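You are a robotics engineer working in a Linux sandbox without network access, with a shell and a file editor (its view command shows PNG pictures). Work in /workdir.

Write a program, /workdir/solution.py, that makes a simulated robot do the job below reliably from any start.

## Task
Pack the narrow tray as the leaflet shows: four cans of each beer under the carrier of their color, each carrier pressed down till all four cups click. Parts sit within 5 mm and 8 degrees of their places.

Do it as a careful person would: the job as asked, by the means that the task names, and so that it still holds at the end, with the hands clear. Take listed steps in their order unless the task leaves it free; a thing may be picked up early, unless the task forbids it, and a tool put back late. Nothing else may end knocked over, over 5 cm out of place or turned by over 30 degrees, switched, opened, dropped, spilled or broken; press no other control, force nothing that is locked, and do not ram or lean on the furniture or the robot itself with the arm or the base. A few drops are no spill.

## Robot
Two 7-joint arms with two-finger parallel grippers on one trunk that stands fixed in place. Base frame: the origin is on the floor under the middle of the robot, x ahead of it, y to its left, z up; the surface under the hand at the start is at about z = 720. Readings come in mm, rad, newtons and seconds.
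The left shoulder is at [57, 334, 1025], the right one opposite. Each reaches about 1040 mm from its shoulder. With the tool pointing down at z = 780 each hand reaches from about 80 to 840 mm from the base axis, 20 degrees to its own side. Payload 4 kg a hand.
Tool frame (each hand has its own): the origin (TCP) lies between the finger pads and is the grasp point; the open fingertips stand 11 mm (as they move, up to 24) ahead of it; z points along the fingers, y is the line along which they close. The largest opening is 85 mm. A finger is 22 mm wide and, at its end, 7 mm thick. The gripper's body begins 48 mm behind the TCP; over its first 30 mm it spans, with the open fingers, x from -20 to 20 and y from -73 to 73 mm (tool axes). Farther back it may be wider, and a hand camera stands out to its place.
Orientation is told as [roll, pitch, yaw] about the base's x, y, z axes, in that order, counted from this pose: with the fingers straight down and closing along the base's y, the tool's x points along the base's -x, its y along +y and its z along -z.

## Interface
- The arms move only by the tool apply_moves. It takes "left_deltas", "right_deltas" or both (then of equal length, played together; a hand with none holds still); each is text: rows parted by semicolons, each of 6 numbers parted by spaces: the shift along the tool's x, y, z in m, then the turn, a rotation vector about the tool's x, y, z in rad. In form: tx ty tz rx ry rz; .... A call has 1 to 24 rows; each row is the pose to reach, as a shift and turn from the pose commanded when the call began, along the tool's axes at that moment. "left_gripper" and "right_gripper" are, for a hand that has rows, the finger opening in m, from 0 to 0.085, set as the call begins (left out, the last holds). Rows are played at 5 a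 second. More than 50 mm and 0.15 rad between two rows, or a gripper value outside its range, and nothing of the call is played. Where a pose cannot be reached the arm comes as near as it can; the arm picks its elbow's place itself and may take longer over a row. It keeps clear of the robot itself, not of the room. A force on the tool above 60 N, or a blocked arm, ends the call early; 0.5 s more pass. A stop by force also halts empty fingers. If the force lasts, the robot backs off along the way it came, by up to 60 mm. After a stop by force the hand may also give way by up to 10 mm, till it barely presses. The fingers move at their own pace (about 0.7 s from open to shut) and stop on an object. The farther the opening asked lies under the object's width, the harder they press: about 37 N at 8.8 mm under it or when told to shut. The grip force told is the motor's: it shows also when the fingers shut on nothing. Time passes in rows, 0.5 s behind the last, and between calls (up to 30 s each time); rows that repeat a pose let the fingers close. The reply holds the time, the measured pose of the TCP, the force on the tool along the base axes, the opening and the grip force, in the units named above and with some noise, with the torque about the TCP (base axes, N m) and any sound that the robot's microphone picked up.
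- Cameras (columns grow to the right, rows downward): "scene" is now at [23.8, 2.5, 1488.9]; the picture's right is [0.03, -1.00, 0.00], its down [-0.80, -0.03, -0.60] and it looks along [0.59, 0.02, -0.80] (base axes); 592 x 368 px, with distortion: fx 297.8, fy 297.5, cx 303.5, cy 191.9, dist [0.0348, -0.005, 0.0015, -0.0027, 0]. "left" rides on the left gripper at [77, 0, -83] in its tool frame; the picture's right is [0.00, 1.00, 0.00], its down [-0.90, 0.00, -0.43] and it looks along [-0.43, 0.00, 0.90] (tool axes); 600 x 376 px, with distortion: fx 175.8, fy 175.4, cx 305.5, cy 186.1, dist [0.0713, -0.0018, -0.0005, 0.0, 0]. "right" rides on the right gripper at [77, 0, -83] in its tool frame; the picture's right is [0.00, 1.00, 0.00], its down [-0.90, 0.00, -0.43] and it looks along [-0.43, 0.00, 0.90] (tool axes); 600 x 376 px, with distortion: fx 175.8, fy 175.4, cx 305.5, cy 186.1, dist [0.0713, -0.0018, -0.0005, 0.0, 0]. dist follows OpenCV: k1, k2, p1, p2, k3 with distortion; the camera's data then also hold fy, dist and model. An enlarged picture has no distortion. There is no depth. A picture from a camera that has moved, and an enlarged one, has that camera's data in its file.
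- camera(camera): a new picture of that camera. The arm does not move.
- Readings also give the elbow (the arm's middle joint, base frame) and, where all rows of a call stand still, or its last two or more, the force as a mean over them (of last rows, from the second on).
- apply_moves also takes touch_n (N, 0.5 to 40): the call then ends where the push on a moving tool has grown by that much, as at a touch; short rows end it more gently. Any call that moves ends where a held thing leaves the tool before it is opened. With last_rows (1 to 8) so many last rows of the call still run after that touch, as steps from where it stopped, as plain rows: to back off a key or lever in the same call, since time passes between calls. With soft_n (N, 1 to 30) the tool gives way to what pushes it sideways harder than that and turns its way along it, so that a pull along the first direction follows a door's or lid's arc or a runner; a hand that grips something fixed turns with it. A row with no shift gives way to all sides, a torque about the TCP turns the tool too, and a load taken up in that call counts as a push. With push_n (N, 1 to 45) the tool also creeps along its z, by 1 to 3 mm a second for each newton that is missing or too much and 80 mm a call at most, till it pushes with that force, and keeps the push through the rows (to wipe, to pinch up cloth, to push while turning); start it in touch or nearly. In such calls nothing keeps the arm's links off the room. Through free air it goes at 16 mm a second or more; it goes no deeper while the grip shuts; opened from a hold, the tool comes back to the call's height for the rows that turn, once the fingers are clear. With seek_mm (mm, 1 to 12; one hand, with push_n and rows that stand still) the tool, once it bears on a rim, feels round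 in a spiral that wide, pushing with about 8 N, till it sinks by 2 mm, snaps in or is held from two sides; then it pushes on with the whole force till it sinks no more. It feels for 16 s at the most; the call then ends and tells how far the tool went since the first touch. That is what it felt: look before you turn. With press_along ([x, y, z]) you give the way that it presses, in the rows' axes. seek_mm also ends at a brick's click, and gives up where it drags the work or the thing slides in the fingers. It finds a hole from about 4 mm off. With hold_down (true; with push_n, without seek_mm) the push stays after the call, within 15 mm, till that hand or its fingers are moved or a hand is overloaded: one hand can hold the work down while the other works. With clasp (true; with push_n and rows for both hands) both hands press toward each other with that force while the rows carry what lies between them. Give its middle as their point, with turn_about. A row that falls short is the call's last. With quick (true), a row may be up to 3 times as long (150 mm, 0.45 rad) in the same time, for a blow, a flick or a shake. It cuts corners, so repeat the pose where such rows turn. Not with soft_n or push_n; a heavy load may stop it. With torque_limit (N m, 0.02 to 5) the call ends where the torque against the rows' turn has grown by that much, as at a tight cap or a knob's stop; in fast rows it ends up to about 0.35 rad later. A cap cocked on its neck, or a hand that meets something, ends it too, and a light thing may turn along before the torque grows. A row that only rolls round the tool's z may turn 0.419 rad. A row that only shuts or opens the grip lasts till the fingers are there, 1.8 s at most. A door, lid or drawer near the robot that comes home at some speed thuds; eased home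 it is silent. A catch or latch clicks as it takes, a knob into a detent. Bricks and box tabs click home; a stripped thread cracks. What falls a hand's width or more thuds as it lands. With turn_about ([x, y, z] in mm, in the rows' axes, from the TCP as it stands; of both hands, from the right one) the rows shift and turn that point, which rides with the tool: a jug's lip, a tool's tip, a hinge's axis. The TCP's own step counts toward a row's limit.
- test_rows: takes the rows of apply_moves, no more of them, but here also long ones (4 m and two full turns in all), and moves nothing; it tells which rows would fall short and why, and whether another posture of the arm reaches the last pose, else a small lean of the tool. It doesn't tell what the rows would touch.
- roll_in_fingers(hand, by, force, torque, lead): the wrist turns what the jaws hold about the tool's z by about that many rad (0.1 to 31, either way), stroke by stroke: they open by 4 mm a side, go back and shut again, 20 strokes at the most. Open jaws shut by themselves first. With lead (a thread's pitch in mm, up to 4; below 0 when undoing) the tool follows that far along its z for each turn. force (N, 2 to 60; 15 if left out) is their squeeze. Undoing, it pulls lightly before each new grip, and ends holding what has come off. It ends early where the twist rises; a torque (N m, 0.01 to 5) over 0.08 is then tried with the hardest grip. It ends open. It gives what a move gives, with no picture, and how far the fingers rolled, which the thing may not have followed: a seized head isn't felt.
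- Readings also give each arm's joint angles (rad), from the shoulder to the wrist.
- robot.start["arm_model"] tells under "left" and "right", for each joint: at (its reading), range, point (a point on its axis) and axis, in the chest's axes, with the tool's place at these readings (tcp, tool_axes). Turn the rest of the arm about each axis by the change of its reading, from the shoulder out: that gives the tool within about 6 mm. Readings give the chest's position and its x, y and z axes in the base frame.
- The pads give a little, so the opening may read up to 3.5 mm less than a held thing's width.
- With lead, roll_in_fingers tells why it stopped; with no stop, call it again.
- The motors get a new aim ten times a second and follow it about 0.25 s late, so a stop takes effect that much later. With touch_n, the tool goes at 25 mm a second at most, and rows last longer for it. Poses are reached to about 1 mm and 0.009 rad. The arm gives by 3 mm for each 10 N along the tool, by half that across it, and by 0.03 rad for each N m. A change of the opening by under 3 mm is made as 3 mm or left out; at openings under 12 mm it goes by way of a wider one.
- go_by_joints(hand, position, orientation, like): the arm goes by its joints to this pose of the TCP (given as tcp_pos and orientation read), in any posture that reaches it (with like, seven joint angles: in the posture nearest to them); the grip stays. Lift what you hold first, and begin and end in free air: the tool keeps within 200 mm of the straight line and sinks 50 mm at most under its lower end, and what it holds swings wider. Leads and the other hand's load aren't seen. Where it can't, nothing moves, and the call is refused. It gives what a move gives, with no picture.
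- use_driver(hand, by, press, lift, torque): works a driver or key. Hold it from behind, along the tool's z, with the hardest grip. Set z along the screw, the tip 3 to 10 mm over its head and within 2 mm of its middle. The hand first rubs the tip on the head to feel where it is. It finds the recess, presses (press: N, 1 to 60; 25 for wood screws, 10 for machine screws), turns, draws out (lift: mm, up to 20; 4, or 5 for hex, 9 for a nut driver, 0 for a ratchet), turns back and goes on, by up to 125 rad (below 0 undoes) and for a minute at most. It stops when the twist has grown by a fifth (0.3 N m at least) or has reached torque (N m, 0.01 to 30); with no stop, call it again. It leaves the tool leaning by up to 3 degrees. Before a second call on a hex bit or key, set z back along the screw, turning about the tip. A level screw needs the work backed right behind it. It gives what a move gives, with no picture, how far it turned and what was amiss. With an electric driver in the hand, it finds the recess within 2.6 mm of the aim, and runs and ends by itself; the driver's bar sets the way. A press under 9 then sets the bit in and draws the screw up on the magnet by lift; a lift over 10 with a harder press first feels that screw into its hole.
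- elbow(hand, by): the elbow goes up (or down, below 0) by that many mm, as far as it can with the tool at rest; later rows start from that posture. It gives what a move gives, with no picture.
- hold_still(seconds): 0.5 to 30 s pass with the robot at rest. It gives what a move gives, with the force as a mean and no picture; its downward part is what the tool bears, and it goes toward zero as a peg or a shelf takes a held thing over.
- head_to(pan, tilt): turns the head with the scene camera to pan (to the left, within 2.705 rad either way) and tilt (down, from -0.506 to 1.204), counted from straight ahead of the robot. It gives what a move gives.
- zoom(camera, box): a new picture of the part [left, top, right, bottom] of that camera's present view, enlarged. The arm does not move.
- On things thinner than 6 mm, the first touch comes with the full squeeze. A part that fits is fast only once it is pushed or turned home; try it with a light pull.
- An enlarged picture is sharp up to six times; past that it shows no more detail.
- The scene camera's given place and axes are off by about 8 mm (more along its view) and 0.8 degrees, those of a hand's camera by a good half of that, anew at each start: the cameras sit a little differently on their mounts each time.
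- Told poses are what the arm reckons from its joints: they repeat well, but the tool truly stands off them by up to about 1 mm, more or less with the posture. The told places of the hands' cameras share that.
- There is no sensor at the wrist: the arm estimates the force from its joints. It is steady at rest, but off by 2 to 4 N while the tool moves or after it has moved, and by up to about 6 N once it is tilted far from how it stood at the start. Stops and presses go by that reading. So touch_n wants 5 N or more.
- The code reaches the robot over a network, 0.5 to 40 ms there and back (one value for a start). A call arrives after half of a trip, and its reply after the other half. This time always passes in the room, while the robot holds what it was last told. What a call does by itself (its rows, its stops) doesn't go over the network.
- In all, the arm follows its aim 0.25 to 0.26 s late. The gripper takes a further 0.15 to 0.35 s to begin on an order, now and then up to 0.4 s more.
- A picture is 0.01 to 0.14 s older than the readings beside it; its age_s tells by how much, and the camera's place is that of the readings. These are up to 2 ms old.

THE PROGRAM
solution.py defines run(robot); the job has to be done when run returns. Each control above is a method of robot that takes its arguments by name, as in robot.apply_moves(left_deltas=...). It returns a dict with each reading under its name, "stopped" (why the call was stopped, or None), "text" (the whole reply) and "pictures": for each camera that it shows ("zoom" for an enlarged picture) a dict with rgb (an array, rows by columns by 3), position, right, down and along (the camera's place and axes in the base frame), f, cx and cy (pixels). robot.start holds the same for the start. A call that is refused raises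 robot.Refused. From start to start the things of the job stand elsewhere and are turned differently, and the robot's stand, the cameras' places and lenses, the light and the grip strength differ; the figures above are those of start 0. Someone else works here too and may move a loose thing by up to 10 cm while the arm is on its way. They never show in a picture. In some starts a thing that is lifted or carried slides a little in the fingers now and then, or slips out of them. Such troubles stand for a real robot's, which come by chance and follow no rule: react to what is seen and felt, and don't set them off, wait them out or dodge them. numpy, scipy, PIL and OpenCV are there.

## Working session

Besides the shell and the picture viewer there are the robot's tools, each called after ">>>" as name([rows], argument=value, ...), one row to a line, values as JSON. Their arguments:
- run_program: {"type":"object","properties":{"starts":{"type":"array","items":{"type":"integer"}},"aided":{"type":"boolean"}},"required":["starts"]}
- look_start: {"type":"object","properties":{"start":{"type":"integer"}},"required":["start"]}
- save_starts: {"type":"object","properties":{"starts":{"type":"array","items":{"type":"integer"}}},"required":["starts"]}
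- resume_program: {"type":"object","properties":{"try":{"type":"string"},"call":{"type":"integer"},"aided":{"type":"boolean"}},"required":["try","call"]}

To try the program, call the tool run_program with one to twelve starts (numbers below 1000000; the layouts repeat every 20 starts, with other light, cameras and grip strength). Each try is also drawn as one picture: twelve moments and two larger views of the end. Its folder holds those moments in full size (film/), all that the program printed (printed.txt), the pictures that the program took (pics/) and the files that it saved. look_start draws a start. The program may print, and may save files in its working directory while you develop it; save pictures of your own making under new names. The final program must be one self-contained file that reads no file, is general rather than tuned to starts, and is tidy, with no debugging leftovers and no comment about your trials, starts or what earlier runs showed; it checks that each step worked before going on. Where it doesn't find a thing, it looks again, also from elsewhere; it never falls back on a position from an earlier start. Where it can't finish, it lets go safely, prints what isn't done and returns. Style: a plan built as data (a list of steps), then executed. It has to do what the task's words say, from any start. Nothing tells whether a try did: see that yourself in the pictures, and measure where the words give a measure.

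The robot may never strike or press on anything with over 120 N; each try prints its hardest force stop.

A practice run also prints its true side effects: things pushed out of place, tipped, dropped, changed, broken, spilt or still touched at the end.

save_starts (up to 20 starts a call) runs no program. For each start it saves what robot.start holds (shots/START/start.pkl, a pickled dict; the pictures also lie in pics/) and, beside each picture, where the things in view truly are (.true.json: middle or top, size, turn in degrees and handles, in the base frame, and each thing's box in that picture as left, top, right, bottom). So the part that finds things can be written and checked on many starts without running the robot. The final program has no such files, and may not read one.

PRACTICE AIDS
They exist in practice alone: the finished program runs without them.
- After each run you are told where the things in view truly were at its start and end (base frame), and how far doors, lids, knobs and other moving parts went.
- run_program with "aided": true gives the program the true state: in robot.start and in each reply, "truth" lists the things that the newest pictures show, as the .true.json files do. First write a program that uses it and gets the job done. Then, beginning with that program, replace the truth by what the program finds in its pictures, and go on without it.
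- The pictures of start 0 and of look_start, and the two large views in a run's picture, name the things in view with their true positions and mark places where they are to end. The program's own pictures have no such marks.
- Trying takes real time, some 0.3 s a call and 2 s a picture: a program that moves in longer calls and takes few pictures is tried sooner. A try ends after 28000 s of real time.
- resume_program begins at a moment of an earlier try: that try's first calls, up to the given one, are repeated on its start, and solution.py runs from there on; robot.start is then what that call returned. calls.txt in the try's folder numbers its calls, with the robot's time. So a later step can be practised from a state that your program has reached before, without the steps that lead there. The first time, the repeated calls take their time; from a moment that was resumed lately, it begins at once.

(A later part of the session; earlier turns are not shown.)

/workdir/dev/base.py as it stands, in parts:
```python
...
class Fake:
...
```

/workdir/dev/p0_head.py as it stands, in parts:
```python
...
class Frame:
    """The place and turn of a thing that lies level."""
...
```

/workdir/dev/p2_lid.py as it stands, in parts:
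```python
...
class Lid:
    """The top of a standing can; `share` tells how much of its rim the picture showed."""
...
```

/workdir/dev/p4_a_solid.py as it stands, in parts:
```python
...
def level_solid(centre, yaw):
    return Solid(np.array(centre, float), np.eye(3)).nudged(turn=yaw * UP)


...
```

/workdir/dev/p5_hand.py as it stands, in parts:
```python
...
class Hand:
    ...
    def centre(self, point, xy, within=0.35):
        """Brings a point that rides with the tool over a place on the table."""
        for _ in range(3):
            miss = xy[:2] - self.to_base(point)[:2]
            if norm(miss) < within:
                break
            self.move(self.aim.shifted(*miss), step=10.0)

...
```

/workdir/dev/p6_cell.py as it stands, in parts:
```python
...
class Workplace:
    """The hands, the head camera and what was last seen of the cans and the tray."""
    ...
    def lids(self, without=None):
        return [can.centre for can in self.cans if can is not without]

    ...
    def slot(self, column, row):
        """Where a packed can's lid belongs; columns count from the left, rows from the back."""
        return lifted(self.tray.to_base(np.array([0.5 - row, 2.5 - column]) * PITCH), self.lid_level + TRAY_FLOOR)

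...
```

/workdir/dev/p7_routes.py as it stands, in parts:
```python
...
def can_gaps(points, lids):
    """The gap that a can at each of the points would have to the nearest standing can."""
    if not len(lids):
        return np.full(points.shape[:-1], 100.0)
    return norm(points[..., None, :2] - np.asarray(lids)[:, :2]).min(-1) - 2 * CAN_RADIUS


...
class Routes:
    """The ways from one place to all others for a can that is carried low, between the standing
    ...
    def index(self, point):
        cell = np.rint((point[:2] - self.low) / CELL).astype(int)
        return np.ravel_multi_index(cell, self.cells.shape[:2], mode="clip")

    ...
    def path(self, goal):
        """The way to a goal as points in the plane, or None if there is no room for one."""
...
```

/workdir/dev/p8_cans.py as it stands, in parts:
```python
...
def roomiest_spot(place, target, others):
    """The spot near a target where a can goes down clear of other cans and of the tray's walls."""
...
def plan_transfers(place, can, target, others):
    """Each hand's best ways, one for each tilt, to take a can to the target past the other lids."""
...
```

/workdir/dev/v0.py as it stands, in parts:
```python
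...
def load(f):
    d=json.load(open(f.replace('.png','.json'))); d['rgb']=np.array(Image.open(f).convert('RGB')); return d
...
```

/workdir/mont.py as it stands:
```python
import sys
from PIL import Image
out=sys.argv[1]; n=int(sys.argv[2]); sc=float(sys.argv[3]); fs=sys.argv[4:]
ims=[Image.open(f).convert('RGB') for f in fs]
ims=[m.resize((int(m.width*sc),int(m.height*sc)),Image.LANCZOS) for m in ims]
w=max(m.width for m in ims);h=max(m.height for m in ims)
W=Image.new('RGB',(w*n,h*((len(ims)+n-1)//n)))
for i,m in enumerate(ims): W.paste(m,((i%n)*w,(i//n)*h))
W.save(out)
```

View /workdir/runs/056_start39/film.png

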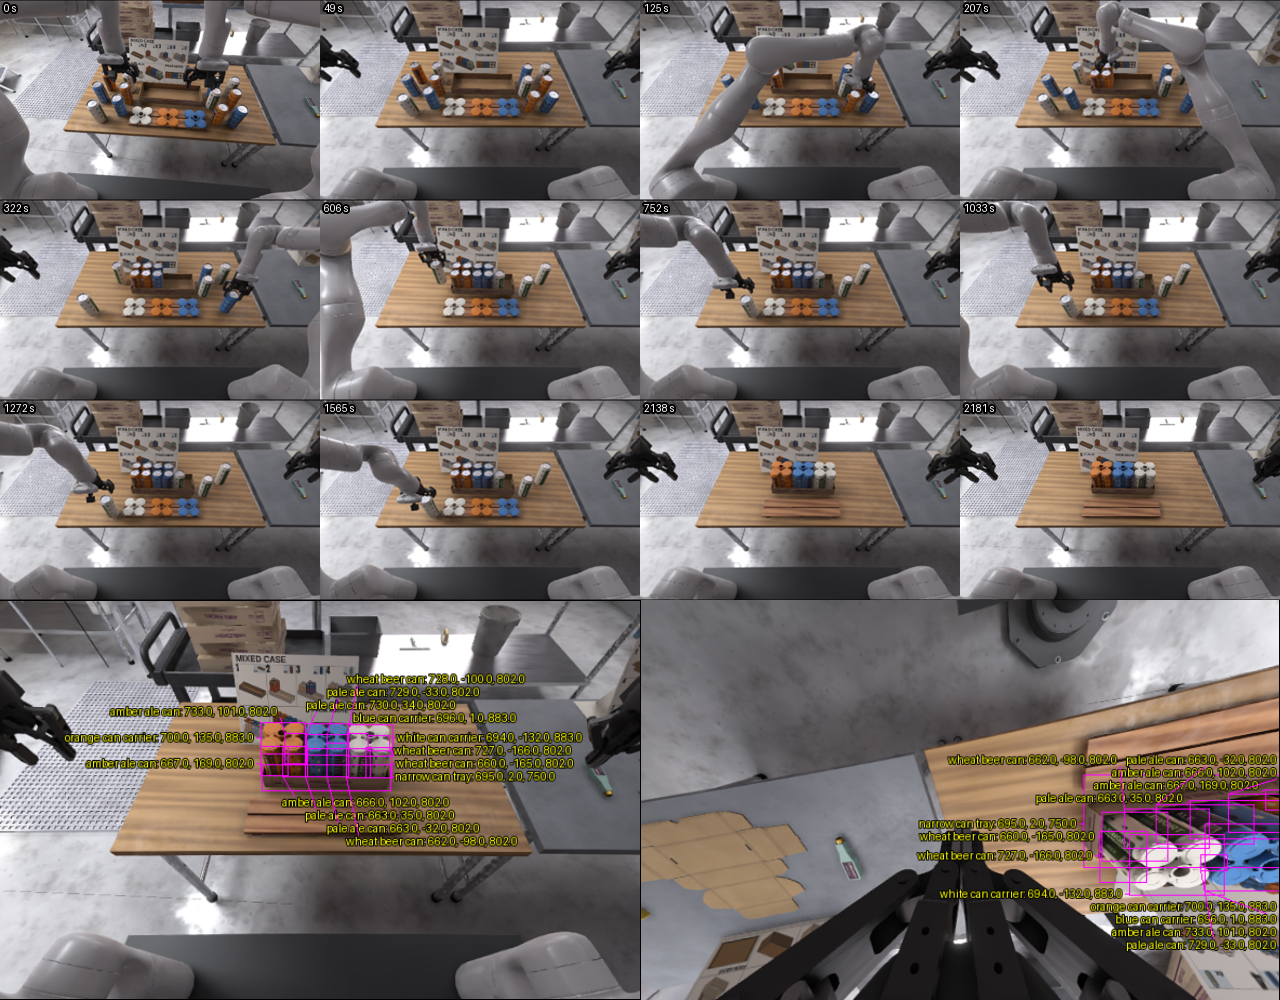

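```bash
cd /workdir/runs; grep -n -B12 -A14 "didn't reach the floor" 056_start59/printed.txt | cut -c1-250; echo; grep -E "^plan|picked|over slot| set " 056_start39/printed.txt | head -40 | cut -c1-200; grep -E "^plan" 056_start39/printed.txt | tail -8 | cut -c1-200;  for s in 30 37; do echo == $s; grep -E "^(plan|Setback|not in reach|short|swing|TRACE|stand|lying)|REPLY" 056_start$s/printed.txt | grep -v "heard: snap" | cut -c1-200; done
```

```text
56-lid_drop 0.765 0.003
57- over slot [ 0.16 -0.02] 0.751 slide 0.138
58- set True [0.7  0.53 0.46] [0. 0.] [-2.9 -0.4 -1.7]
59-survey tray [693.4    2.33 778.83] -1.102 0.794
60-  packed 1.3[0.3 0.5] 1.5[ 0.3 -0.4] 1.3[1.3 1.5] 1.3[1.2 0.4]
61-survey cans 12 b[525. 303.] b[623. 448.] w[477. 422.] w[736. 293.] b[ 501. -382.] b[ 725. -282.] w[ 623. -266.] w[ 731. -397.]
62-plan left blue [525.16 302.63] [727.58  35.17] cost 10.9 yaws 6 111 tilt -20 rise 73 [-2.53 -0.28 18.  ] t 154.3
63-lid_drop 0.787 0.461
64- picked [0.85 0.3  0.  ] 0.461 65.7 26.2
65-lid_drop 0.5 7.765
66- over slot [0.18 0.03] 0.866 slide 7.304
67- set False [-1.05 -0.83 -6.8 ] [1.09 0.29] [-0.2 -1.2 -4.1]
68:Setback while trying to stand two cans of their beer in column 3 of the tray: the can didn't reach the floor
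69-survey tray [693.55   2.37 778.83] -1.12 0.889
70-  packed 1.3[0.5 0.6] 1.5[ 0.5 -0.3] 1.3[1.4 1.5] 1.3[1.3 0.5]
71-survey cans 12 b[525. 302.] w[477. 422.] b[623. 448.] w[736. 293.] b[ 501. -382.] b[ 726. -282.] w[ 731. -398.] w[ 624. -266.]
72-not in reach left [  6.39 111.39 -20.  ]
73-plan left blue [622.95 448.41] [727.58  35.17] cost 11.0 yaws 51 111 tilt -20 rise 73 [-1.59 -1.99 18.  ] t 256.3
74-lid_drop 0.773 0.478
75- picked [0.25 0.38 0.  ] 0.478 66.0 26.5
76-lid_drop 0.582 1.433
77- over slot [0.01 0.01] 0.866 slide 0.955
78- set True [-0.22 -1.14  0.06] [1.09 0.29] [-1.7 -1.1 -0.9]
79-survey tray [693.53   2.37 778.83] -1.097 0.791
80-  packed 1.2[0.5 0.6] 1.5[ 0.5 -0.3] 1.4[1.5 1.6] 1.3[1.4 0.5] -0.6[ 1.7 -1.8]
81-survey cans 12 b[525. 302.] w[477. 422.] w[736. 293.] b[ 501. -382.] b[ 726. -282.] w[ 624. -266.] w[ 731. -397.]
82-plan left blue [524.66 301.93] [660.59  36.47] cost 4.6 yaws 6 44 tilt 0 rise 73 [ 0.  0. 18.] t 298.6

plan left orange [625.99 284.3 ] [730.47 168.52] cost 4.0 yaws 6 -1 tilt 8 rise 73 [ 0.98  0.11 18.  ] t 26.5
 picked [0.76 0.03 0.  ] 0.715 65.6 27.8
 over slot [-0.02 -0.05] 0.989 slide 0.082
 set True [-0.08 -0.65  2.02] [0. 0.] [-0.9 -0.6 -2.4]
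plan left orange [733.17 426.77] [663.48 169.87] cost 2.2 yaws 21 -1 tilt 8 rise 73 [ 0.92  0.36 18.  ] t 83.5
 picked [0.43 0.3  0.  ] 0.911 66.0 27.5
 over slot [-0.09  0.03] 0.772 slide 0.012
 set True [0.02 0.22 2.19] [ 0.4  -0.09] [-2.  -0.3 -0.7]
plan left orange [ 505.28 -281.91] [729.11 101.53] cost 11.2 yaws -46 44 tilt 20 rise 73 [ 3.84 -4.   18.  ] t 117.8
 picked [ 0.88 -0.34  0.  ] 1.001 66.0 28.2
 over slot [-0.16 -0.06] 0.969 slide 0.391
 set True [-0.67 -0.55  2.01] [0.63 0.22] [-2.  -1.3 -0.2]
plan right orange [ 625.13 -382.22] [662.13 102.88] cost 5.6 yaws -9 44 tilt 14 rise 73 [ 4.69 -0.71 18.  ] t 43.5
 picked [-0.26  0.13  0.  ] 0.074 66.0 28.0
 over slot [-0.09  0.05] 0.862 slide -0.419
 set True [0.93 0.11 1.43] [0. 0.] [ 0.  -2.4 -0.9]
plan left blue [525.54 301.91] [727.76  34.54] cost 11.1 yaws 6 111 tilt -20 rise 73 [-2.53 -0.28 18.  ] t 160.4
 picked [0.66 0.32 0.  ] 0.589 65.6 27.6
 over slot [-0.16 -0.05] 0.954 slide 10.12
 set True [-0.2   0.27  0.12] [ 1.  -0.6] [-0.4 -1.  -1.7]
plan left blue [623.44 447.41] [660.78  35.9 ] cost 5.0 yaws 21 44 tilt 0 rise 73 [ 0.  0. 18.] t 254.5
 picked [0.32 0.27 0.  ] 0.057 65.6 27.7
plan left blue [621.15 403.16] [660.78  35.9 ] cost 4.8 yaws 21 44 tilt 0 rise 73 [ 0.  0. 18.] t 269.6
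 picked [0.58 0.08 0.  ] 0.015 65.6 27.7
 over slot [-0.14 -0.04] 0.778 slide 0.502
 set True [-1.03  1.33  1.  ] [ 1.39 -0.68] [-0.7 -0.5 -2.1]
plan right blue [ 500.77 -381.96] [726.41 -32.44] cost 8.3 yaws -16 -129 tilt -14 rise 73 [-1.68  0.49 18.  ] t 211.6
 picked [-0.72  0.32  0.  ] 0.245 66.0 27.8
 over slot [-0.19 -0.08] 0.905 slide -0.092
 set True [-0.03 -0.22  1.49] [0.68 0.34] [-1.3 -0.2 -1. ]
plan right blue [ 725.09 -282.32] [659.42 -31.09] cost 3.6 yaws -9 -46 tilt 0 rise 73 [ 0.  0. 18.] t 350.3
 picked [-0.31  0.47  0.  ] -0.092 66.0 28.1
 over slot [-0.19 -0.09] 0.866 slide 0.422
 set True [-0.4  -0.23  0.58] [0.82 0.18] [-0.8 -1.7 -1.2]
plan left white [477.2  420.99] [658.07 -98.08] cost 67.0 yaws 21 119 tilt -14 rise 73 [-1.63 -0.64 18.  ] t 312.2
 picked [0.44 0.26 0.  ] -0.351 66.0 27.5
 over slot [-0.21 -0.03] 0.838 slide 1.144
 set True [-0.25 -0.28 -0.14] [ 1.09 -0.5 ] [-1.9 -1.3 -1.7]
plan left white [736.37 291.89] [469.94 300.38] cost 69.4 yaws 6 6 tilt 8 rise 73 [ 0.98  0.11 18.  ] t 432.8
 picked [0.49 0.28 0.  ] -0.089 65.6 27.5
plan left white [557.82 301.1 ] [469.94 300.38] cost 69.0 yaws 6 6 tilt -8 rise 73 [-0.98 -0.11 18.  ] t 1648.8
plan left white [467.27 302.47] [619.94 270.38] cost 70.4 yaws 6 6 tilt 20 rise 73 [ 2.53  0.28 18.  ] t 1682.0
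plan left white [617.45 271.35] [469.94 300.38] cost 71.1 yaws 36 6 tilt -25 rise 73 [-2.63 -1.93 18.  ] t 1712.8
plan left white [466.94 300.87] [619.94 270.38] cost 70.5 yaws 6 29 tilt -20 rise 73 [-2.53 -0.28 18.  ] t 1749.8
plan left white [617.86 270.56] [ 469.94 -284.62] cost 73.9 yaws 6 -54 tilt 14 rise 73 [ 1.73  0.19 18.  ] t 1783.9
plan right white [ 623.22 -266.5 ] [725.06 -99.43] cost 7.5 yaws -1 -136 tilt -8 rise 73 [-0.98  0.02 15.  ] t 388.9
plan right white [ 730.63 -397.97] [ 723.7  -166.41] cost 6.2 yaws -114 -106 tilt -8 rise 73 [ 0.39  0.9  18.  ] t 1875.0
plan right white [ 467.89 -283.57] [ 656.72 -165.06] cost 3.1 yaws -1 -136 tilt 0 rise 73 [ 0.  0. 18.] t 1909.2
== 30
swing right [ 531.1 -343.7 1044.6] [-2.5  -0.8  -1.61  1.33 -0.81  1.71  1.26]
plan left orange [476.85 248.86] [546.75 136.39] cost 2.1 yaws -2 -10 tilt 0 rise 73 [ 0.  0. 18.] t 25.5
plan left orange [674.39 359.9 ] [612.8  125.14] cost 1.4 yaws 13 -10 tilt 0 rise 73 [ 0.  0. 18.] t 88.3
  REPLY t=98.5 stopped in row 6 (left hand): the held thing left the tool; the commanded pose is now the measured one
Setback while trying to stand two cans of their beer in column 1 of the tray: the left hand was stopped: stopped in row 6 (left hand): the held thing left the tool; the commanded pose is now the measu
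plan left orange [674.22 367.47] [612.8  125.14] cost 1.5 yaws 13 -10 tilt 0 rise 73 [ 0.  0. 18.] t 102.7
plan right orange [ 375.9  -331.75] [535.5   70.34] cost 6.9 yaws -10 43 tilt 0 rise 73 [ 0.  0. 18.] t 42.6
plan right orange [ 476.29 -432.04] [601.55  59.09] cost 5.9 yaws -32 -55 tilt 0 rise 73 [-2.54  1.6  18.  ] t 173.9
plan left blue [573.44 370.52] [590.29  -6.96] cost 5.1 yaws 13 43 tilt 0 rise 73 [ 0.  0. 18.] t 133.8
plan left blue [375.36 252.74] [524.25   4.29] cost 3.3 yaws -2 125 tilt 0 rise 73 [ 0.  0. 18.] t 260.2
plan right blue [ 587.81 -318.27] [579.04 -73.01] cost 4.8 yaws -10 -62 tilt 0 rise 73 [ 0.  0. 18.] t 212.6
plan right blue [ 341.1  -453.49] [512.99 -61.75] cost 2.6 yaws -32 35 tilt 0 rise 73 [ 0.  0. 18.] t 337.2
plan left white [575.54 252.71] [ 567.79 -139.05] cost 8.8 yaws 5 95 tilt -8 rise 73 [-0.98 -0.09 18.  ] t 300.0
plan left white [436.09 359.51] [ 501.74 -127.8 ] cost 4.5 yaws 13 -55 tilt 0 rise 73 [ 0.  0. 18.] t 424.7
  REPLY t=434.8 stopped in row 5 (left hand): the held thing left the tool; the commanded pose is now the measured one
Setback while trying to stand two cans of their beer in column 5 of the tray: the left hand was stopped: stopped in row 5 (left hand): the held thing left the tool; the commanded pose is now the measu
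not in reach left [ 12.83 -54.67   0.  ]
plan left white [435.97 359.41] [ 501.74 -127.8 ] cost 5.6 yaws 13 35 tilt 8 rise 73 [ 3.88  0.88 18.  ] t 438.5
plan right white [ 468.75 -338.95] [ 490.49 -193.85] cost 3.9 yaws -10 -62 tilt 0 rise 73 [ 0.  0. 18.] t 379.1
plan right white [ 704.63 -337.69] [ 556.54 -205.1 ] cost 2.7 yaws -10 -145 tilt 0 rise 73 [ 0.  0. 18.] t 515.8
Setback while trying to stand two cans of their beer in column 6 of the tray: the can isn't seen in the fingers
not in reach right [  -9.67 -144.67    0.  ]
plan right white [ 703.56 -336.64] [ 556.54 -205.1 ] cost 3.8 yaws -70 -55 tilt -8 rise 73 [-1.38  3.74 18.  ] t 552.5
== 37
plan left orange [575.14 251.81] [668.69 122.33] cost 4.5 yaws 2 -6 tilt 0 rise 73 [ 0.  0. 18.] t 25.1
plan left orange [775.87 295.51] [603.26 120.23] cost 3.6 yaws 9 -14 tilt 14 rise 73 [ 1.72  0.27 18.  ] t 96.4
plan right orange [ 575.86 -430.53] [671.91  54.92] cost 9.2 yaws -21 -119 tilt -14 rise 73 [-1.63  0.63 18.  ] t 58.7
plan right orange [ 475.93 -330.65] [604.93  53.25] cost 4.4 yaws -14 -44 tilt 0 rise 73 [ 0.  0. 18.] t 174.4
  REPLY t=184.2 stopped in row 4 (right hand): the held thing left the tool; the commanded pose is now the measured one
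Setback while trying to stand two cans of their beer in column 2 of the tray: the right hand was stopped: stopped in row 4 (right hand): the held thing left the tool; the commanded pose is now the mea
not in reach right [-13.57 -43.57   0.  ]
plan right orange [ 476.19 -330.03] [604.93  53.25] cost 5.4 yaws -14 46 tilt 8 rise 73 [ 3.87 -0.93 18.  ] t 188.0
plan left blue [421.79 249.76] [673.58 -12.06] cost 9.2 yaws 1 121 tilt -8 rise 73 [-0.98 -0.02 18.  ] t 137.4
plan left blue [623.97 382.96] [606.6  -13.73] cost 4.3 yaws 16 46 tilt 0 rise 73 [ 0.  0. 18.] t 267.4
plan right blue [ 735.39 -328.91] [675.25 -79.04] cost 5.9 yaws -14 -59 tilt 8 rise 73 [ 0.96 -0.23 18.  ] t 225.4
plan right blue [ 445.43 -442.5 ] [608.27 -80.71] cost 3.3 yaws -29 -44 tilt 0 rise 73 [ 0.  0. 18.] t 349.2
plan left white [674.77 251.75] [ 676.92 -146.02] cost 18.3 yaws 69 106 tilt -25 rise 73 [-1.17 -3.05 18.  ] t 306.1
plan right white [433.85 374.25] [ 609.94 -147.69] cost 10.2 yaws -104 -134 tilt -25 rise 73 [ 1.47  6.09 18.  ] t 388.6
short [7.52 0.14 2.11] 7.81 [-0. -0.  0.] [ 0.88  1.05 -0.52  0.66  0.38  1.06  0.16]
plan right white [ 693.64 -430.39] [ 678.59 -213.  ] cost 3.3 yaws -21 -51 tilt 0 rise 73 [ 0.  0. 18.] t 488.5
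plan right white [ 574.62 -325.64] [ 611.61 -214.67] cost 1.6 yaws -14 -44 tilt 0 rise 73 [ 0.  0. 18.] t 524.5
short [-2.3   1.9  -2.09] 3.641 [-0.   -0.    0.01] [-1.39  0.5  -1.48  1.49  0.49  1.59  2.88]
```

```bash
cd /workdir/dev; cat t60.py t48.py; cat lay.py base.py; cat p2_lid.py; nproc
```

```text
src=open('t48.py').read(); exec(src[:src.index('for seed in')])
p=Workplace(Fake(19)); p.tray=Frame(np.array([693.5,3,779.3]),math.radians(-0.95)); p.rack=Frame(np.array([507,11,751.]),0.0)
p.leaflet=level_solid([827.9,109.5,723.1],math.radians(-1.745)); p.beers=['orange','blue','white']
l=[l for l in open('/workdir/runs/051_start19/printed.txt') if l.startswith('survey cans')][0]
import re
for c,x,y in re.findall(r'(\w)\[ *(-?\d+)\. +(-?\d+)\.\]',l): p.cans.append(Lid(np.array([float(x),float(y),p.lid_level]),1,0,{b[0]:b for b in BEERS}[c]))
for col in range(6):
    while not column_is_packed(p,col):
        t=time.time(); pack_column(p,col); q=log[-1]
        print(col,q.hand.name,q.path[0].round(),q.target[:2].round(),'cost %.1f'%q.cost,np.degrees([q.pick.yaw,q.drop.yaw,q.pick.tilt]).round(),'twist %.2f %.2f'%(q.hand.twist(q.pick),q.hand.twist(q.drop)),'slack %d'%min(map(q.hand.slack,[q.pick,q.drop])),q.rise,'t %.1f'%(time.time()-t))
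exec(open('base.py').read()); exec(open('lay.py').read())
import sys
def debug(*a): pass
Hand.reaches=lambda self,*poses: min(map(self.slack,poses))>-8 and min(map(self.twist,poses))>-0.3
def random_layout(seed):
    r=np.random.default_rng(seed); p=Workplace(Fake(0))
    c=np.array([r.uniform(450,720),r.uniform(-100,100)]); yaw=math.radians(r.choice([r.uniform(-4,4),r.uniform(-16,16)]))
    p.tray=Frame(lifted(c,p.table+TRAY_HEIGHT),yaw); p.rack=Frame(np.array([c[0]-175-abs(yaw)*120,c[1],p.table+31]),0.0)
    p.leaflet=level_solid([c[0]+r.uniform(120,170)+abs(yaw)*120,c[1]+r.uniform(-110,110),p.table+3],r.uniform(-.1,.1))
    p.beers=list(r.permutation(BEERS))
    for side in (1,-1):
        while True:
            pts=[]
            for k in range(300):
                q=c+[r.uniform(-230,160),side*r.uniform(258,465)]
                if all(norm(q-o)>98 for o in pts) and p.leaflet_gaps(q[None])[0]>8 and p.tray.outside(q,TRAY_INSIDE)>45 and p.rack.outside(q,RACK_SIZE)>38 and q[0]<770: pts.append(q)
                if len(pts)==6: break
            if len(pts)==6: break
        p.cans+=[Lid(lifted(q,p.lid_level),1,0,col) for q,col in zip(pts,r.permutation(BEERS*2))]
    return p
log=[]
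def move_can(place,plans):
    plan=choose_transfer(place,plans); plan.can.centre=plan.target; log.append(plan)
for seed in range(int(sys.argv[1]),int(sys.argv[2])):
    p=random_layout(seed); log.clear(); t=time.time(); res='ok'
    try:
        for col in range(6):
            while not column_is_packed(p,col):
                pack_column(p,col)
                if len(log)>30: raise Setback('loop')
    except Setback as e: res='FAIL col %d %s'%(col,e)
    print(seed,res,'tray',p.tray.centre[:2].round(),round(math.degrees(p.tray.yaw)),'moves',len(log),'high',sum(q.rise==HIGH_RISE for q in log),'maxtilt',round(max([math.degrees(q.pick.tilt) for q in log],default=0)),'t',round(time.time()-t),flush=True)
RUNS={0:'019_start20',1:'020_start1',2:'019_start22',3:'020_start3',4:'019_start24',5:'020_start5',6:'020_start6',7:'020_start7'}
def layout(i):
    t=open(f'/workdir/runs/{RUNS[i]}/printed.txt').read().split('\n')
    L=eval([l for l in t if l.startswith('LAYOUT')][0][7:]); C=eval([l for l in t if l.startswith('CAL')][0][4:])
    v=View(load(sorted(glob.glob(f'/workdir/runs/{RUNS[i]}/pics/*_scene.png'))[-1]),np.array(C[1]))
    return L,C,v
def cal(run):
    return eval([l for l in open(f'/workdir/runs/{run}/printed.txt') if l.startswith('CAL')][0][4:])
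def head_views(run):
    C=cal(run)
    for f in sorted(glob.glob(f'/workdir/runs/{run}/pics/*_zoom.png')):
        if json.load(open(f.replace('.png','.json')))['position'][2]>1400: yield f,View(load(f),np.array(C[1]))
import glob,os
_d=os.path.dirname(os.path.abspath('base.py'))
for _f in sorted(glob.glob('/workdir/dev/p[0-9]_*.py')): exec(compile(open(_f).read(),_f,'exec'))
from v0 import load, tile
import time,pickle,json
np.set_printoptions(precision=2,suppress=True,linewidth=200)
def top(v,low,high,step,z): return np.ascontiguousarray(v.colours(level_grid(low,high,step,z)).astype(np.uint8)[::-1,::-1])
def tri(views,pix):
    A=np.zeros((3,3));b=np.zeros(3)
    for v,p in zip(views,pix):
        q=cv2.undistortPoints(np.array([[p]],float),np.array([[v.focal[0],0,v.centre[0]],[0,v.focal[1],v.centre[1]],[0,0,1]]),v.dist).ravel()
        d=v.axes@np.r_[q,1]; d/=norm(d); M=np.eye(3)-np.outer(d,d); A+=M; b+=M@v.place
    return np.linalg.solve(A,b)
def debug(*a): print(*[round(float(x), 3) if isinstance(x, (float, np.floating)) else x for x in a])
class Fake:
    def __init__(s,i=0): s.start=pickle.load(open(f'/workdir/shots/{i}/start.pkl','rb'))

# ---------------------------------------------------------------- cans

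@dataclass
class Lid:
    """The top of a standing can; `share` tells how much of its rim the picture showed."""
    centre: np.ndarray
    share: float
    warmth: float
    colour: str = ""


def lid_edges(view, centre, scale=1.0, spread=0.0):
    """The two circles that bound the dark band between a lid's rim and its sunken panel, and the
    band's apparent width; the parameters are x, y, the radius and a widening of the band."""
    ways = np.tile(unit(np.linspace(0, 2 * math.pi, 60, endpoint=False)), (2, 1))
    signs = np.repeat([1.0, -1.0], 60)
    radii = np.where(signs > 0, RIM_RADIUS, PANEL_RADIUS)
    points = lifted(centre[:2] + ways * (radii * scale + signs * spread)[:, None],
                    centre[2] - PANEL_DEPTH * scale * (signs < 0))
    away = (centre[:2] - view.place[:2]) / max(view.place[2] - centre[2], 1.0)
    band = RIM_RADIUS - PANEL_RADIUS + PANEL_DEPTH * ways @ away
    plain = band > max(0.6, 0.9 * view.grain(centre))
    return Edges(points, ways, signs, np.c_[ways, radii / RIM_RADIUS, signs], plain), band


def fit_lid(view, guess, search=4.0):
    """The lid near `guess`, taken to lie at the guess's height, or None."""
    centre, scale, spread = np.array(guess, float), 1.0, 0.0
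    blur, step = max(0.45, 0.9 * view.grain(centre)), max(0.7, search / 12)
    for trials in (trial_grid((search, step), (search, step), (2.1, 0.7), (0, 1)), np.zeros((1, 4))):
        edges, band = lid_edges(view, centre, scale, spread)
        wanted = edges.visible
        edges.visible = wanted & view.shows(edges.points, 4)
        change, found = match_edges(view, edges, trials, blur, 0.03)
        centre[:2] += change[:2]
        scale, spread = scale + change[2] / RIM_RADIUS, spread + change[3]
    ways, share = edges.normals, found.sum() / max(wanted.sum(), 1)
    if share < 0.6 or abs(scale - 1) > 0.12 or abs(spread) > 1.5 * blur:
        return None
    wide = wanted & (band >= np.median(band))
    panel = np.median(view.colours(lifted(centre[:2] + ways[wide] * 18.5 * scale, centre[2] - PANEL_DEPTH)), 0)
    groove = np.median(view.colours(lifted(centre[:2] + ways[wide] * 24.3 * scale, centre[2] - 2)))
    if abs(warmth(panel)) > 0.45 or groove > 0.8 * panel.mean():
        return None
    facing = unit(bearing(view.place - centre) + np.linspace(-1.5, 1.5, 31))
    shoulder = np.array([centre + lifted(facing * radius, -depth) for radius, depth in ((28.3, 7.5), (29.4, 9.5))])
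    warmths = warmth(view.colours(shoulder))[view.shows(shoulder)]
    return Lid(centre, share, np.median(warmths) if len(warmths) else 0.0)


def find_lids(view, low, high, z, least_share=0.8):
    """All lids of standing cans that the view shows within a box of the table."""
    step = 1.5
    grid = level_grid(low, high, step, z)
    valid = view.shows(grid).astype(np.float32)
    votes = circle_votes(view.colours(grid), valid, step, (22.0, 28.0))
    lids = []
    for at in peaks(votes * valid, 15, 0.22, 40):
        lid = fit_lid(view, grid[at], 6.0)
        if lid and lid.share > least_share and all(norm(lid.centre - other.centre) > 40 for other in lids):
            lids.append(lid)
    return lids


def lid_drop(view, centre, most=26.0):
    """How far straight below `centre` a close view shows a lid; None if it shows none there."""
    across, fits = unit(bearing(centre - view.place) + math.pi / 2), []
    for drop in np.arange(0.0, most, 4.0):
        for trials in (trial_grid((2.5, 0.25), (0.5, 0.25), (0, 1)), np.zeros((1, 3))):
            edges = lid_edges(view, centre - drop * UP)[0]
            rays = view.place - edges.points
            edges.design = np.c_[(rays[:, :2] * edges.normals).sum(1) / rays[:, 2], edges.normals @ across, edges.signs]
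            edges.signs = np.maximum(edges.signs, 0)
            edges.visible &= view.shows(edges.points, 4)
            change, found = match_edges(view, edges, trials, 0.5, 0.02)
            drop += change[0]
        fits.append((found.sum() / max(edges.visible.sum(), 40), drop))
    share, drop = max(fits)
    debug("lid_drop", share, drop)
    return drop if share > 0.45 else None
2
```

```bash
cd /workdir/runs; grep -n -A9 "^plan left blue \[525.54" 056_start39/printed.txt | cut -c1-220; grep -n -B6 -A2 "isn't seen in the fingers" 056_start30/printed.txt | cut -c1-220; grep -h "^lid_drop" 056_start*/printed.txt | awk '{print $2}' | sort -n | head -30 | tr '\n' ' '; echo; grep -n -B3 -A12 "^plan left white \[617.35" 056_start59/printed.txt | cut -c1-260; grep LEAFLET 056_start59/printed.txt; grep "survey carriers" 056_start59/printed.txt | head -1
```

```text
62:plan left blue [525.54 301.91] [727.76  34.54] cost 11.1 yaws 6 111 tilt -20 rise 73 [-2.53 -0.28 18.  ] t 160.4
63-lid_drop 0.783 0.589
64- picked [0.66 0.32 0.  ] 0.589 65.6 27.6
65-lid_drop 0.467 10.709
66- over slot [-0.16 -0.05] 0.954 slide 10.12
67- set True [-0.2   0.27  0.12] [ 1.  -0.6] [-0.4 -1.  -1.7]
68-survey tray [693.45   1.8  779.3 ] -1.155 0.862
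69-  packed 1.4[0.3 0.8] 1.5[ 0.6 -0.2] 1.3[1.2 0.8] 1.1[ 0.8 -1.4] -0.7[ 0.8 -0.2]
70-survey cans 12 w[477. 421.] w[736. 292.] b[623. 447.] b[ 501. -382.] b[ 725. -282.] w[ 623. -267.] w[ 731. -398.]
71-plan left blue [623.44 447.41] [660.78  35.9 ] cost 5.0 yaws 21 44 tilt 0 rise 73 [ 0.  0. 18.] t 254.5
141-  packed 1.3[0.7 0.3] 1.4[ 1.  -0.3] 1.2[0.6 1.3] 1.6[0.6 0.8] -0.6[-0.2  0.8] -0.8[-0.3 -0.5] -0.6[-0.6 -0.4] -0.8[ 1.5 -0.5] 0.2[0.9 0.3] 0.1[-0.1  0. ] 0.2[ 0.5 -0.6]
142-survey cans 12 w[ 705. -338.]
143-plan right white [ 704.63 -337.69] [ 556.54 -205.1 ] cost 2.7 yaws -10 -145 tilt 0 rise 73 [ 0.  0. 18.] t 515.8
144-lid_drop 0.868 -0.362
145- picked [-0.98  0.65  0.  ] -0.362 65.2 33.1
146-lid_drop 0.351 -0.703
147:Setback while trying to stand two cans of their beer in column 6 of the tray: the can isn't seen in the fingers
148-survey tray [551.61 -34.29 778.51] -9.674 0.821
149-  packed 1.3[0.7 0.4] 1.6[ 1.  -0.2] 1.2[0.5 1.4] 1.5[0.5 0.8] -0.6[-0.2  0.9] -0.8[-0.3 -0.4] -0.6[-0.6 -0.4] -0.9[ 1.5 -0.5] 0.2[0.9 0.4] 0.1[-0.1  0.1] 0.2[ 0.5 -0.5]
0.351 0.467 0.489 0.5 0.5 0.5 0.582 0.63 0.656 0.671 0.682 0.69 0.695 0.7 0.7 0.705 0.716 0.722 0.723 0.725 0.728 0.729 0.73 0.739 0.741 0.75 0.758 0.758 0.765 0.767 
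660-not in reach left [ 6.39  6.39 20.  ]
661-not in reach left [ 28.89   6.39 -20.  ]
662-not in reach left [ 36.39   6.39 -25.  ]
663:plan left white [617.35 271.3 ] [ 469.91 -284.27] cost 73.9 yaws 6 -54 tilt 14 rise 73 [ 1.73  0.19 18.  ] t 1834.6
664-lid_drop 0.882 0.853
665- picked [0.47 0.23 0.  ] 0.853 66.0 27.5
666-lid_drop 0.838 1.164
667- set True [-1.34  2.16  0.69] [ 2.   -1.42] [ 0.6 -0.5 -3.2]
668-short [-4.2  -0.5   1.17] 4.389 [ 0. -0.  0.] [-1.39  0.58 -1.61  1.49  0.59  1.66  2.77]
669-survey tray [693.37   2.42 778.83] -1.116 0.832
670-  packed 1.3[0.3 0.5] 1.4[ 0.3 -0.3] 1.1[1.2 1.5] 1.1[1.1 0.4] -0.6[-0.6 -0. ] -0.8[ 1.5 -1.6] -0.6[1.2 0.3] -0.8[ 0.3 -0.8] 0.2[ 1.4 -1.6]
671-survey cans 12 w[ 624. -266.] w[ 468. -282.] w[ 731. -398.]
672-plan right white [ 623.56 -266.22] [ 829.91 -164.27] cost 71.7 yaws -1 14 tilt 20 rise 73 [ 2.55 -0.05 18.  ] t 412.7
673-lid_drop 0.848 0.261
674- picked [-0.95 -0.22  0.  ] 0.261 65.7 27.1
675-lid_drop 0.864 0.078
LEAFLET [826.8  109.04 722.63] -1.819 0.512 ['orange', 'blue', 'white']
survey carriers w 0.10 [504.9 175.6 750.4] yaw -0.0 lean 0.3 0.96 o 1.05 [505.2  10.7 750.2] yaw 0.1 lean 0.3 0.90 b -0.62 [ 505.3 -154.2  750.3] yaw 0.1 lean 0.2 0.87
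```

```bash
cd /workdir/dev; cat > t62.py <<'EOF'
src=open('t48.py').read(); exec(src[:src.index('for seed in')])
h=Workplace(Fake(19)).hands[1]; print(h.span,h.length,h.shoulder)
for seed in range(8):
    r=np.random.default_rng(seed)
    p=Workplace(Fake(19)); p.tray=Frame(np.array([693.5,2.4,779.3])+np.r_[r.normal(0,.2,2),0],math.radians(-1.1)); p.rack=Frame(np.array([507,11,751.]),0.0)
    p.leaflet=level_solid([827.9,109.5,723.1],math.radians(-1.745)); p.beers=['orange','blue','white']
    for col,row in list(np.ndindex(4,2))+[(4,1)]:
        p.cans.append(Lid(p.slot(col,row)+np.r_[r.normal(0,.7,2),0],1,0,p.beers[col//2]))
    for x,y in ((468,-281),(623.5,-266.2),(731,-397)): p.cans.append(Lid(np.array([x,y,p.lid_level]),1,0,'white'))
    out=[]
    for can in p.cans[-3:]:
        t=time.time(); pl=plan_transfers(p,can,p.slot(4,0),p.lids(without=can))
        out.append([(q.hand.name,round(q.cost,1),round(math.degrees(q.pick.tilt)),round(math.degrees(q.drop.yaw)),round(q.rise)) for q in pl]+[round(time.time()-t,2)])
    print(seed,out)
EOF
python3 t62.py
```

```text
735.2419637865294 309.50042003202515 [  59.8 -335.3 1024.8]
0 [[0.23], [('right', np.float64(8.6), 8, -46, 73), ('right', np.float64(9.5), 14, -46, 73), 0.22], [0.22]]
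1 [[('right', np.float64(7.9), -8, -136, 73), ('right', np.float64(9.8), 14, -46, 73), ('right', np.float64(10.6), -14, -136, 73), ('right', np.float64(11.8), 8, 44, 73), 0.22], [('right', np.float64(7.3), -8, -136, 73), ('right', np.float64(9.1), 14, -46, 73), ('right', np.float64(9.9), -14, -136, 73), ('right', np.float64(11.1), 8, 44, 73), 0.21], [0.22]]
2 [[0.22], [('right', np.float64(7.3), -8, -136, 73), ('right', np.float64(9.6), 8, -46, 73), ('right', np.float64(10.0), -14, -136, 73), ('right', np.float64(10.4), 14, -46, 73), 0.22], [0.23]]
3 [[('right', np.float64(10.9), 14, -46, 73), 0.21], [('right', np.float64(10.3), 14, -46, 73), 0.21], [0.23]]
4 [[0.23], [('right', np.float64(6.6), -8, -136, 73), ('right', np.float64(9.1), 8, -46, 73), ('right', np.float64(9.3), -14, -136, 73), ('right', np.float64(10.0), 14, -46, 73), 0.22], [0.23]]
5 [[('right', np.float64(11.1), -8, -129, 73), ('right', np.float64(15.3), 8, 44, 73), 0.22], [('right', np.float64(10.5), -8, -129, 73), ('right', np.float64(14.7), 8, 44, 73), 0.22], [0.22]]
6 [[('right', np.float64(8.6), -8, -136, 73), ('right', np.float64(9.3), 14, -46, 73), ('right', np.float64(10.2), -14, -136, 73), ('right', np.float64(12.4), 8, 44, 73), 0.23], [('right', np.float64(8.1), -8, -136, 73), ('right', np.float64(8.8), 14, -46, 73), ('right', np.float64(9.7), -14, -136, 73), ('right', np.float64(11.9), 8, 44, 73), 0.22], [0.23]]
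7 [[('right', np.float64(7.5), -8, -136, 73), ('right', np.float64(8.7), 8, -46, 73), ('right', np.float64(9.6), 14, -46, 73), ('right', np.float64(10.1), -14, -136, 73), 0.23], [('right', np.float64(6.8), -8, -136, 73), ('right', np.float64(8.0), 8, -46, 73), ('right', np.float64(8.9), 14, -46, 73), ('right', np.float64(9.5), -14, -136, 73), 0.22], [0.23]]
```

```bash
cd /workdir/dev; cat > t63.py <<'EOF'
src=open('t48.py').read(); exec(src[:src.index('for seed in')])
for seed in range(5):
    r=np.random.default_rng(seed)
    p=Workplace(Fake(19)); p.tray=Frame(np.array([693.5,2.4,779.3])+np.r_[r.normal(0,.2,2),0],math.radians(-1.1)); p.rack=Frame(np.array([507,11,751.]),0.0)
    p.leaflet=level_solid([827.9,109.5,723.1],math.radians(-1.745)); p.beers=['orange','blue','white']
    for col,row in list(np.ndindex(4,2))+[(4,1)]:
        p.cans.append(Lid(p.slot(col,row)+np.r_[r.normal(0,.7,2),0],1,0,p.beers[col//2]))
    for x,y in ((468,-281),(623.5,-266.2),(731,-397)): p.cans.append(Lid(np.array([x,y,p.lid_level]),1,0,'white'))
    for can in p.cans[-3:]:
        others=p.lids(without=can); target=p.slot(4,0)
        spot=roomiest_spot(p,target,others); R=Routes(p,can.centre,others)
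        LEAST_GAP=-5; path=R.path(spot); LEAST_GAP=8.0
        g=can_gaps(path[1:-1],others); i=g.argmin()
        print(seed,can.centre[:2],'spot',spot-target[:2],'min gap %.1f'%g[i],'at',path[1+i]-spot,'xmax',path[:,0].max().round())
EOF
python3 t63.py
```

```text
0 [ 468. -281.] spot [ 0.5 -1. ] min gap 17.3 at [ 15.08 -14.45] xmax 793.0
0 [ 623.5 -266.2] spot [ 0.5 -1. ] min gap 9.0 at [  3.46 -22.05] xmax 729.0
0 [ 731. -397.] spot [ 0.5 -1. ] min gap 18.3 at [ 14.56 -17.38] xmax 796.0
1 [ 468. -281.] spot [ 0.25 -0.5 ] min gap 9.1 at [  4.2  -19.96] xmax 730.0
1 [ 623.5 -266.2] spot [ 0.25 -0.5 ] min gap 9.6 at [  4.56 -20.27] xmax 730.0
1 [ 731. -397.] spot [ 0.25 -0.5 ] min gap 16.6 at [ 12.97 -15.72] xmax 796.0
2 [ 468. -281.] spot [ 0.5 -0.5] min gap 17.5 at [ 15.07 -14.88] xmax 793.0
2 [ 623.5 -266.2] spot [ 0.5 -0.5] min gap 8.7 at [  3.74 -21.53] xmax 729.0
2 [ 731. -397.] spot [ 0.5 -0.5] min gap 15.9 at [ 12.75 -15.45] xmax 796.0
3 [ 468. -281.] spot [ 0.75 -0.5 ] min gap 8.9 at [  4.58 -20.21] xmax 731.0
3 [ 623.5 -266.2] spot [ 0.75 -0.5 ] min gap 9.5 at [  4.77 -21.47] xmax 731.0
3 [ 731. -397.] spot [ 0.75 -0.5 ] min gap 17.2 at [ 13.93 -17.4 ] xmax 796.0
4 [ 468. -281.] spot [0.5 0. ] min gap 18.3 at [ -51.79 -236.48] xmax 793.0
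4 [ 623.5 -266.2] spot [0.5 0. ] min gap 8.1 at [  1.26 -26.43] xmax 729.0
4 [ 731. -397.] spot [0.5 0. ] min gap 19.7 at [ 16.37 -15.78] xmax 796.0
```

```bash
cd /workdir/runs; grep -n "zoom" 056_start30/calls.txt | awk -F: '{print $0}' | sed -n '1,3p'; awk '$0 ~ /zoom/' 056_start30/calls.txt | awk '{print}' | grep -n right | tail -32 | cut -c1-140 | head -20; ls 056_start30/pics | tail -5
```

```text
9:9 8.0 s zoom
10:10 8.2 s zoom
11:11 8.5 s zoom
667_zoom.png
668_zoom.json
668_zoom.png
669_scene.json
669_scene.png
```

```bash
cd /workdir/dev; cat > t64.py <<'EOF'
import json,glob,sys
run,t0,t1=sys.argv[1],float(sys.argv[2]),float(sys.argv[3])
fs=sorted(glob.glob(f'/workdir/runs/{run}/pics/*_zoom.json'),key=lambda f:int(f.split('/')[-1].split('_')[0]))
calls=[l.split() for l in open(f'/workdir/runs/{run}/calls.txt') if 'zoom' in l]
print(len(fs),len(calls))
for f,c in zip(fs,calls):
    j=json.load(open(f))
    if t0<float(c[1])<t1 and j['position'][2]<1400: print(f,c[1],[round(v) for v in j['position']])
EOF
python3 t64.py 056_start30 515 556; python3 t64.py 056_start59 154 300; python3 t64.py 056_start39 160 260
```

```text
163 163
/workdir/runs/056_start30/pics/480_zoom.json 519.6 [630, -326, 1016]
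/workdir/runs/056_start30/pics/484_zoom.json 524.9 [628, -324, 942]
/workdir/runs/056_start30/pics/489_zoom.json 533.8 [620, -162, 1016]
457 457
/workdir/runs/056_start59/pics/167_zoom.json 157.6 [527, -367, 995]
/workdir/runs/056_start59/pics/171_zoom.json 162.9 [526, -368, 920]
/workdir/runs/056_start59/pics/179_zoom.json 180.7 [590, 34, 991]
/workdir/runs/056_start59/pics/204_zoom.json 207.5 [485, 298, 1036]
/workdir/runs/056_start59/pics/208_zoom.json 212.8 [485, 297, 962]
/workdir/runs/056_start59/pics/213_zoom.json 223.3 [742, -4, 1034]
/workdir/runs/056_start59/pics/241_zoom.json 261.6 [598, 416, 1036]
/workdir/runs/056_start59/pics/245_zoom.json 266.7 [599, 416, 962]
/workdir/runs/056_start59/pics/251_zoom.json 279.0 [743, -5, 1034]
456 456
/workdir/runs/056_start39/pics/173_zoom.json 163.5 [527, -368, 996]
/workdir/runs/056_start39/pics/177_zoom.json 168.8 [526, -366, 922]
/workdir/runs/056_start39/pics/185_zoom.json 186.4 [591, 35, 993]
/workdir/runs/056_start39/pics/214_zoom.json 216.7 [486, 296, 1038]
/workdir/runs/056_start39/pics/219_zoom.json 221.8 [485, 297, 961]
/workdir/runs/056_start39/pics/224_zoom.json 232.1 [741, -7, 1036]
/workdir/runs/056_start39/pics/250_zoom.json 257.9 [553, 419, 1015]
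```

```bash
cd /workdir/runs; python3 /workdir/mont.py /tmp/m.png 2 1.0 056_start30/pics/484_zoom.png 056_start30/pics/489_zoom.png 056_start59/pics/208_zoom.png 056_start59/pics/213_zoom.png 056_start59/pics/251_zoom.png 056_start39/pics/224_zoom.png; cat /workdir/dev/p1_view.py | sed -n 95,187p
```

```text
        residuals = values - design @ solution
        trust = weights / (1 + (residuals / (width * scale)) ** 2) ** 2
    return solution, residuals


def circle_votes(image, valid, step, radii):
    """How well the edges round each pixel line up with circles of these radii (1 at best)."""
    smooth = cv2.GaussianBlur(np.log(image + 12), (0, 0), 0.8)
    down, across = cv2.Sobel(smooth, cv2.CV_32F, 0, 1), cv2.Sobel(smooth, cv2.CV_32F, 1, 0)
    power = (down ** 2 + across ** 2).sum(-1) + 0.15
    stretch = (down ** 2 - across ** 2).sum(-1) / power * valid
    shear = (2 * down * across).sum(-1) / power * valid
    reach = int(radii[1] / step) + 1
    i, j = np.mgrid[-reach:reach + 1, -reach:reach + 1]
    ring = (np.hypot(i, j) * step >= radii[0]) & (np.hypot(i, j) * step <= radii[1])
    ring, twice = ring / ring.sum(), 2 * np.arctan2(j, i)
    return (cv2.filter2D(stretch, -1, ring * np.cos(twice), borderType=cv2.BORDER_CONSTANT)
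            + cv2.filter2D(shear, -1, ring * np.sin(twice), borderType=cv2.BORDER_CONSTANT))


def warmth(rgb):
    return np.log((rgb[..., 0] + 4) / (rgb[..., 2] + 4))


def name_colours(things, each):
    """Names things by how their colours compare, given that there are so many of each colour at most."""
    misses = np.subtract.outer([thing.warmth for thing in things], np.repeat(USUAL_WARMTHS, each))
    for index, slot in zip(*linear_sum_assignment(misses ** 2)):
        things[index].colour = BEERS[slot // each]
    return things


def trial_grid(*axes):
    """All combinations of the (reach, step) ranges, one row each."""
    ranges = [np.arange(-int(reach / step), int(reach / step) + 1) * step for reach, step in axes]
    return np.stack(np.meshgrid(*ranges), -1).reshape(-1, len(axes))


@dataclass
class Edges:
    """Points on a model's level edges. Along `normals` it gets brighter (sign 1), darker (-1) or
    just changes (0); `design` tells how far each point moves that way with each parameter."""
    points: np.ndarray
    normals: np.ndarray
    signs: np.ndarray
    design: np.ndarray
    visible: np.ndarray


def match_edges(view, edges, trials, blur, contrast):
    """The change of parameters that lays the edges on the picture's, and which of them are there."""
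    points, normals, signs, design = (part[edges.visible] for part in
                                      (edges.points, edges.normals, edges.signs, edges.design))
    found = np.zeros(len(edges.points), bool)
    if len(points) < 20:
        return np.zeros(design.shape[1]), found
    expected, step = trials @ design.T, blur / 3
    count = int((np.abs(expected).max() + 5 * blur) / step)
    offsets = np.arange(-count, count + 1) * step
    samples = points[:, None] + lifted(normals, 0.0)[:, None] * offsets[None, :, None]
    colours = view.colours(samples)
    slope = ndimage.gaussian_filter1d(colours, 3, axis=1, order=1) * 3
    response = np.where(signs[:, None] == 0, np.sqrt((slope ** 2).mean(-1)), slope.mean(-1) * signs[:, None])
    level = ndimage.gaussian_filter1d(colours.mean(-1), 6, axis=1) + 12
    inside = view.shows(samples, 4)
    strongest = ndimage.maximum_filter1d(np.abs(response), 15, axis=1) + 1e-6
    vote = np.tanh(strongest / level / (2 * contrast)) * response / strongest * inside
    rows = np.arange(len(points))
    columns = np.rint(expected / step).astype(int) + count
    change = trials[vote[rows, columns].sum(1).argmax()]
    for _ in range(2):
        middle = np.clip(np.rint(design @ change / step).astype(int) + count, 5, 2 * count - 5)
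        at, strength = crest(response[rows[:, None], middle[:, None] + np.arange(-5, 6)])
        weights = np.clip(strength / level[rows, middle] / (2 * contrast), 0, 1)
        weights *= inside[rows, middle] & (np.abs(at - 5) < 4.5)
        misses = (middle + at - 5 - count) * step - design @ change
        more, residuals = robust_solve(np.r_[design, 0.3 * np.eye(len(change))], np.r_[misses, 0 * change],
                                       np.r_[weights, np.ones(len(change))], 0.8 * blur)
        change = change + more
    found[edges.visible] = (np.abs(residuals[:len(points)]) < 0.8 * blur) & (weights > 0.5)
    return change, found


def joined(parts):
    return Edges(*(np.concatenate([getattr(part, name) for part in parts])
                   for name in ("points", "normals", "signs", "design", "visible")))


def rigid_design(points, normals, centre, arm):
    """Edge motion for a shift in x, a shift in y and a turn that moves a point at `arm` by 1 mm."""
    levers = (points - centre)[:, :2] / arm
    return np.c_[normals, levers[:, 0] * normals[:, 1] - levers[:, 1] * normals[:, 0]]
```

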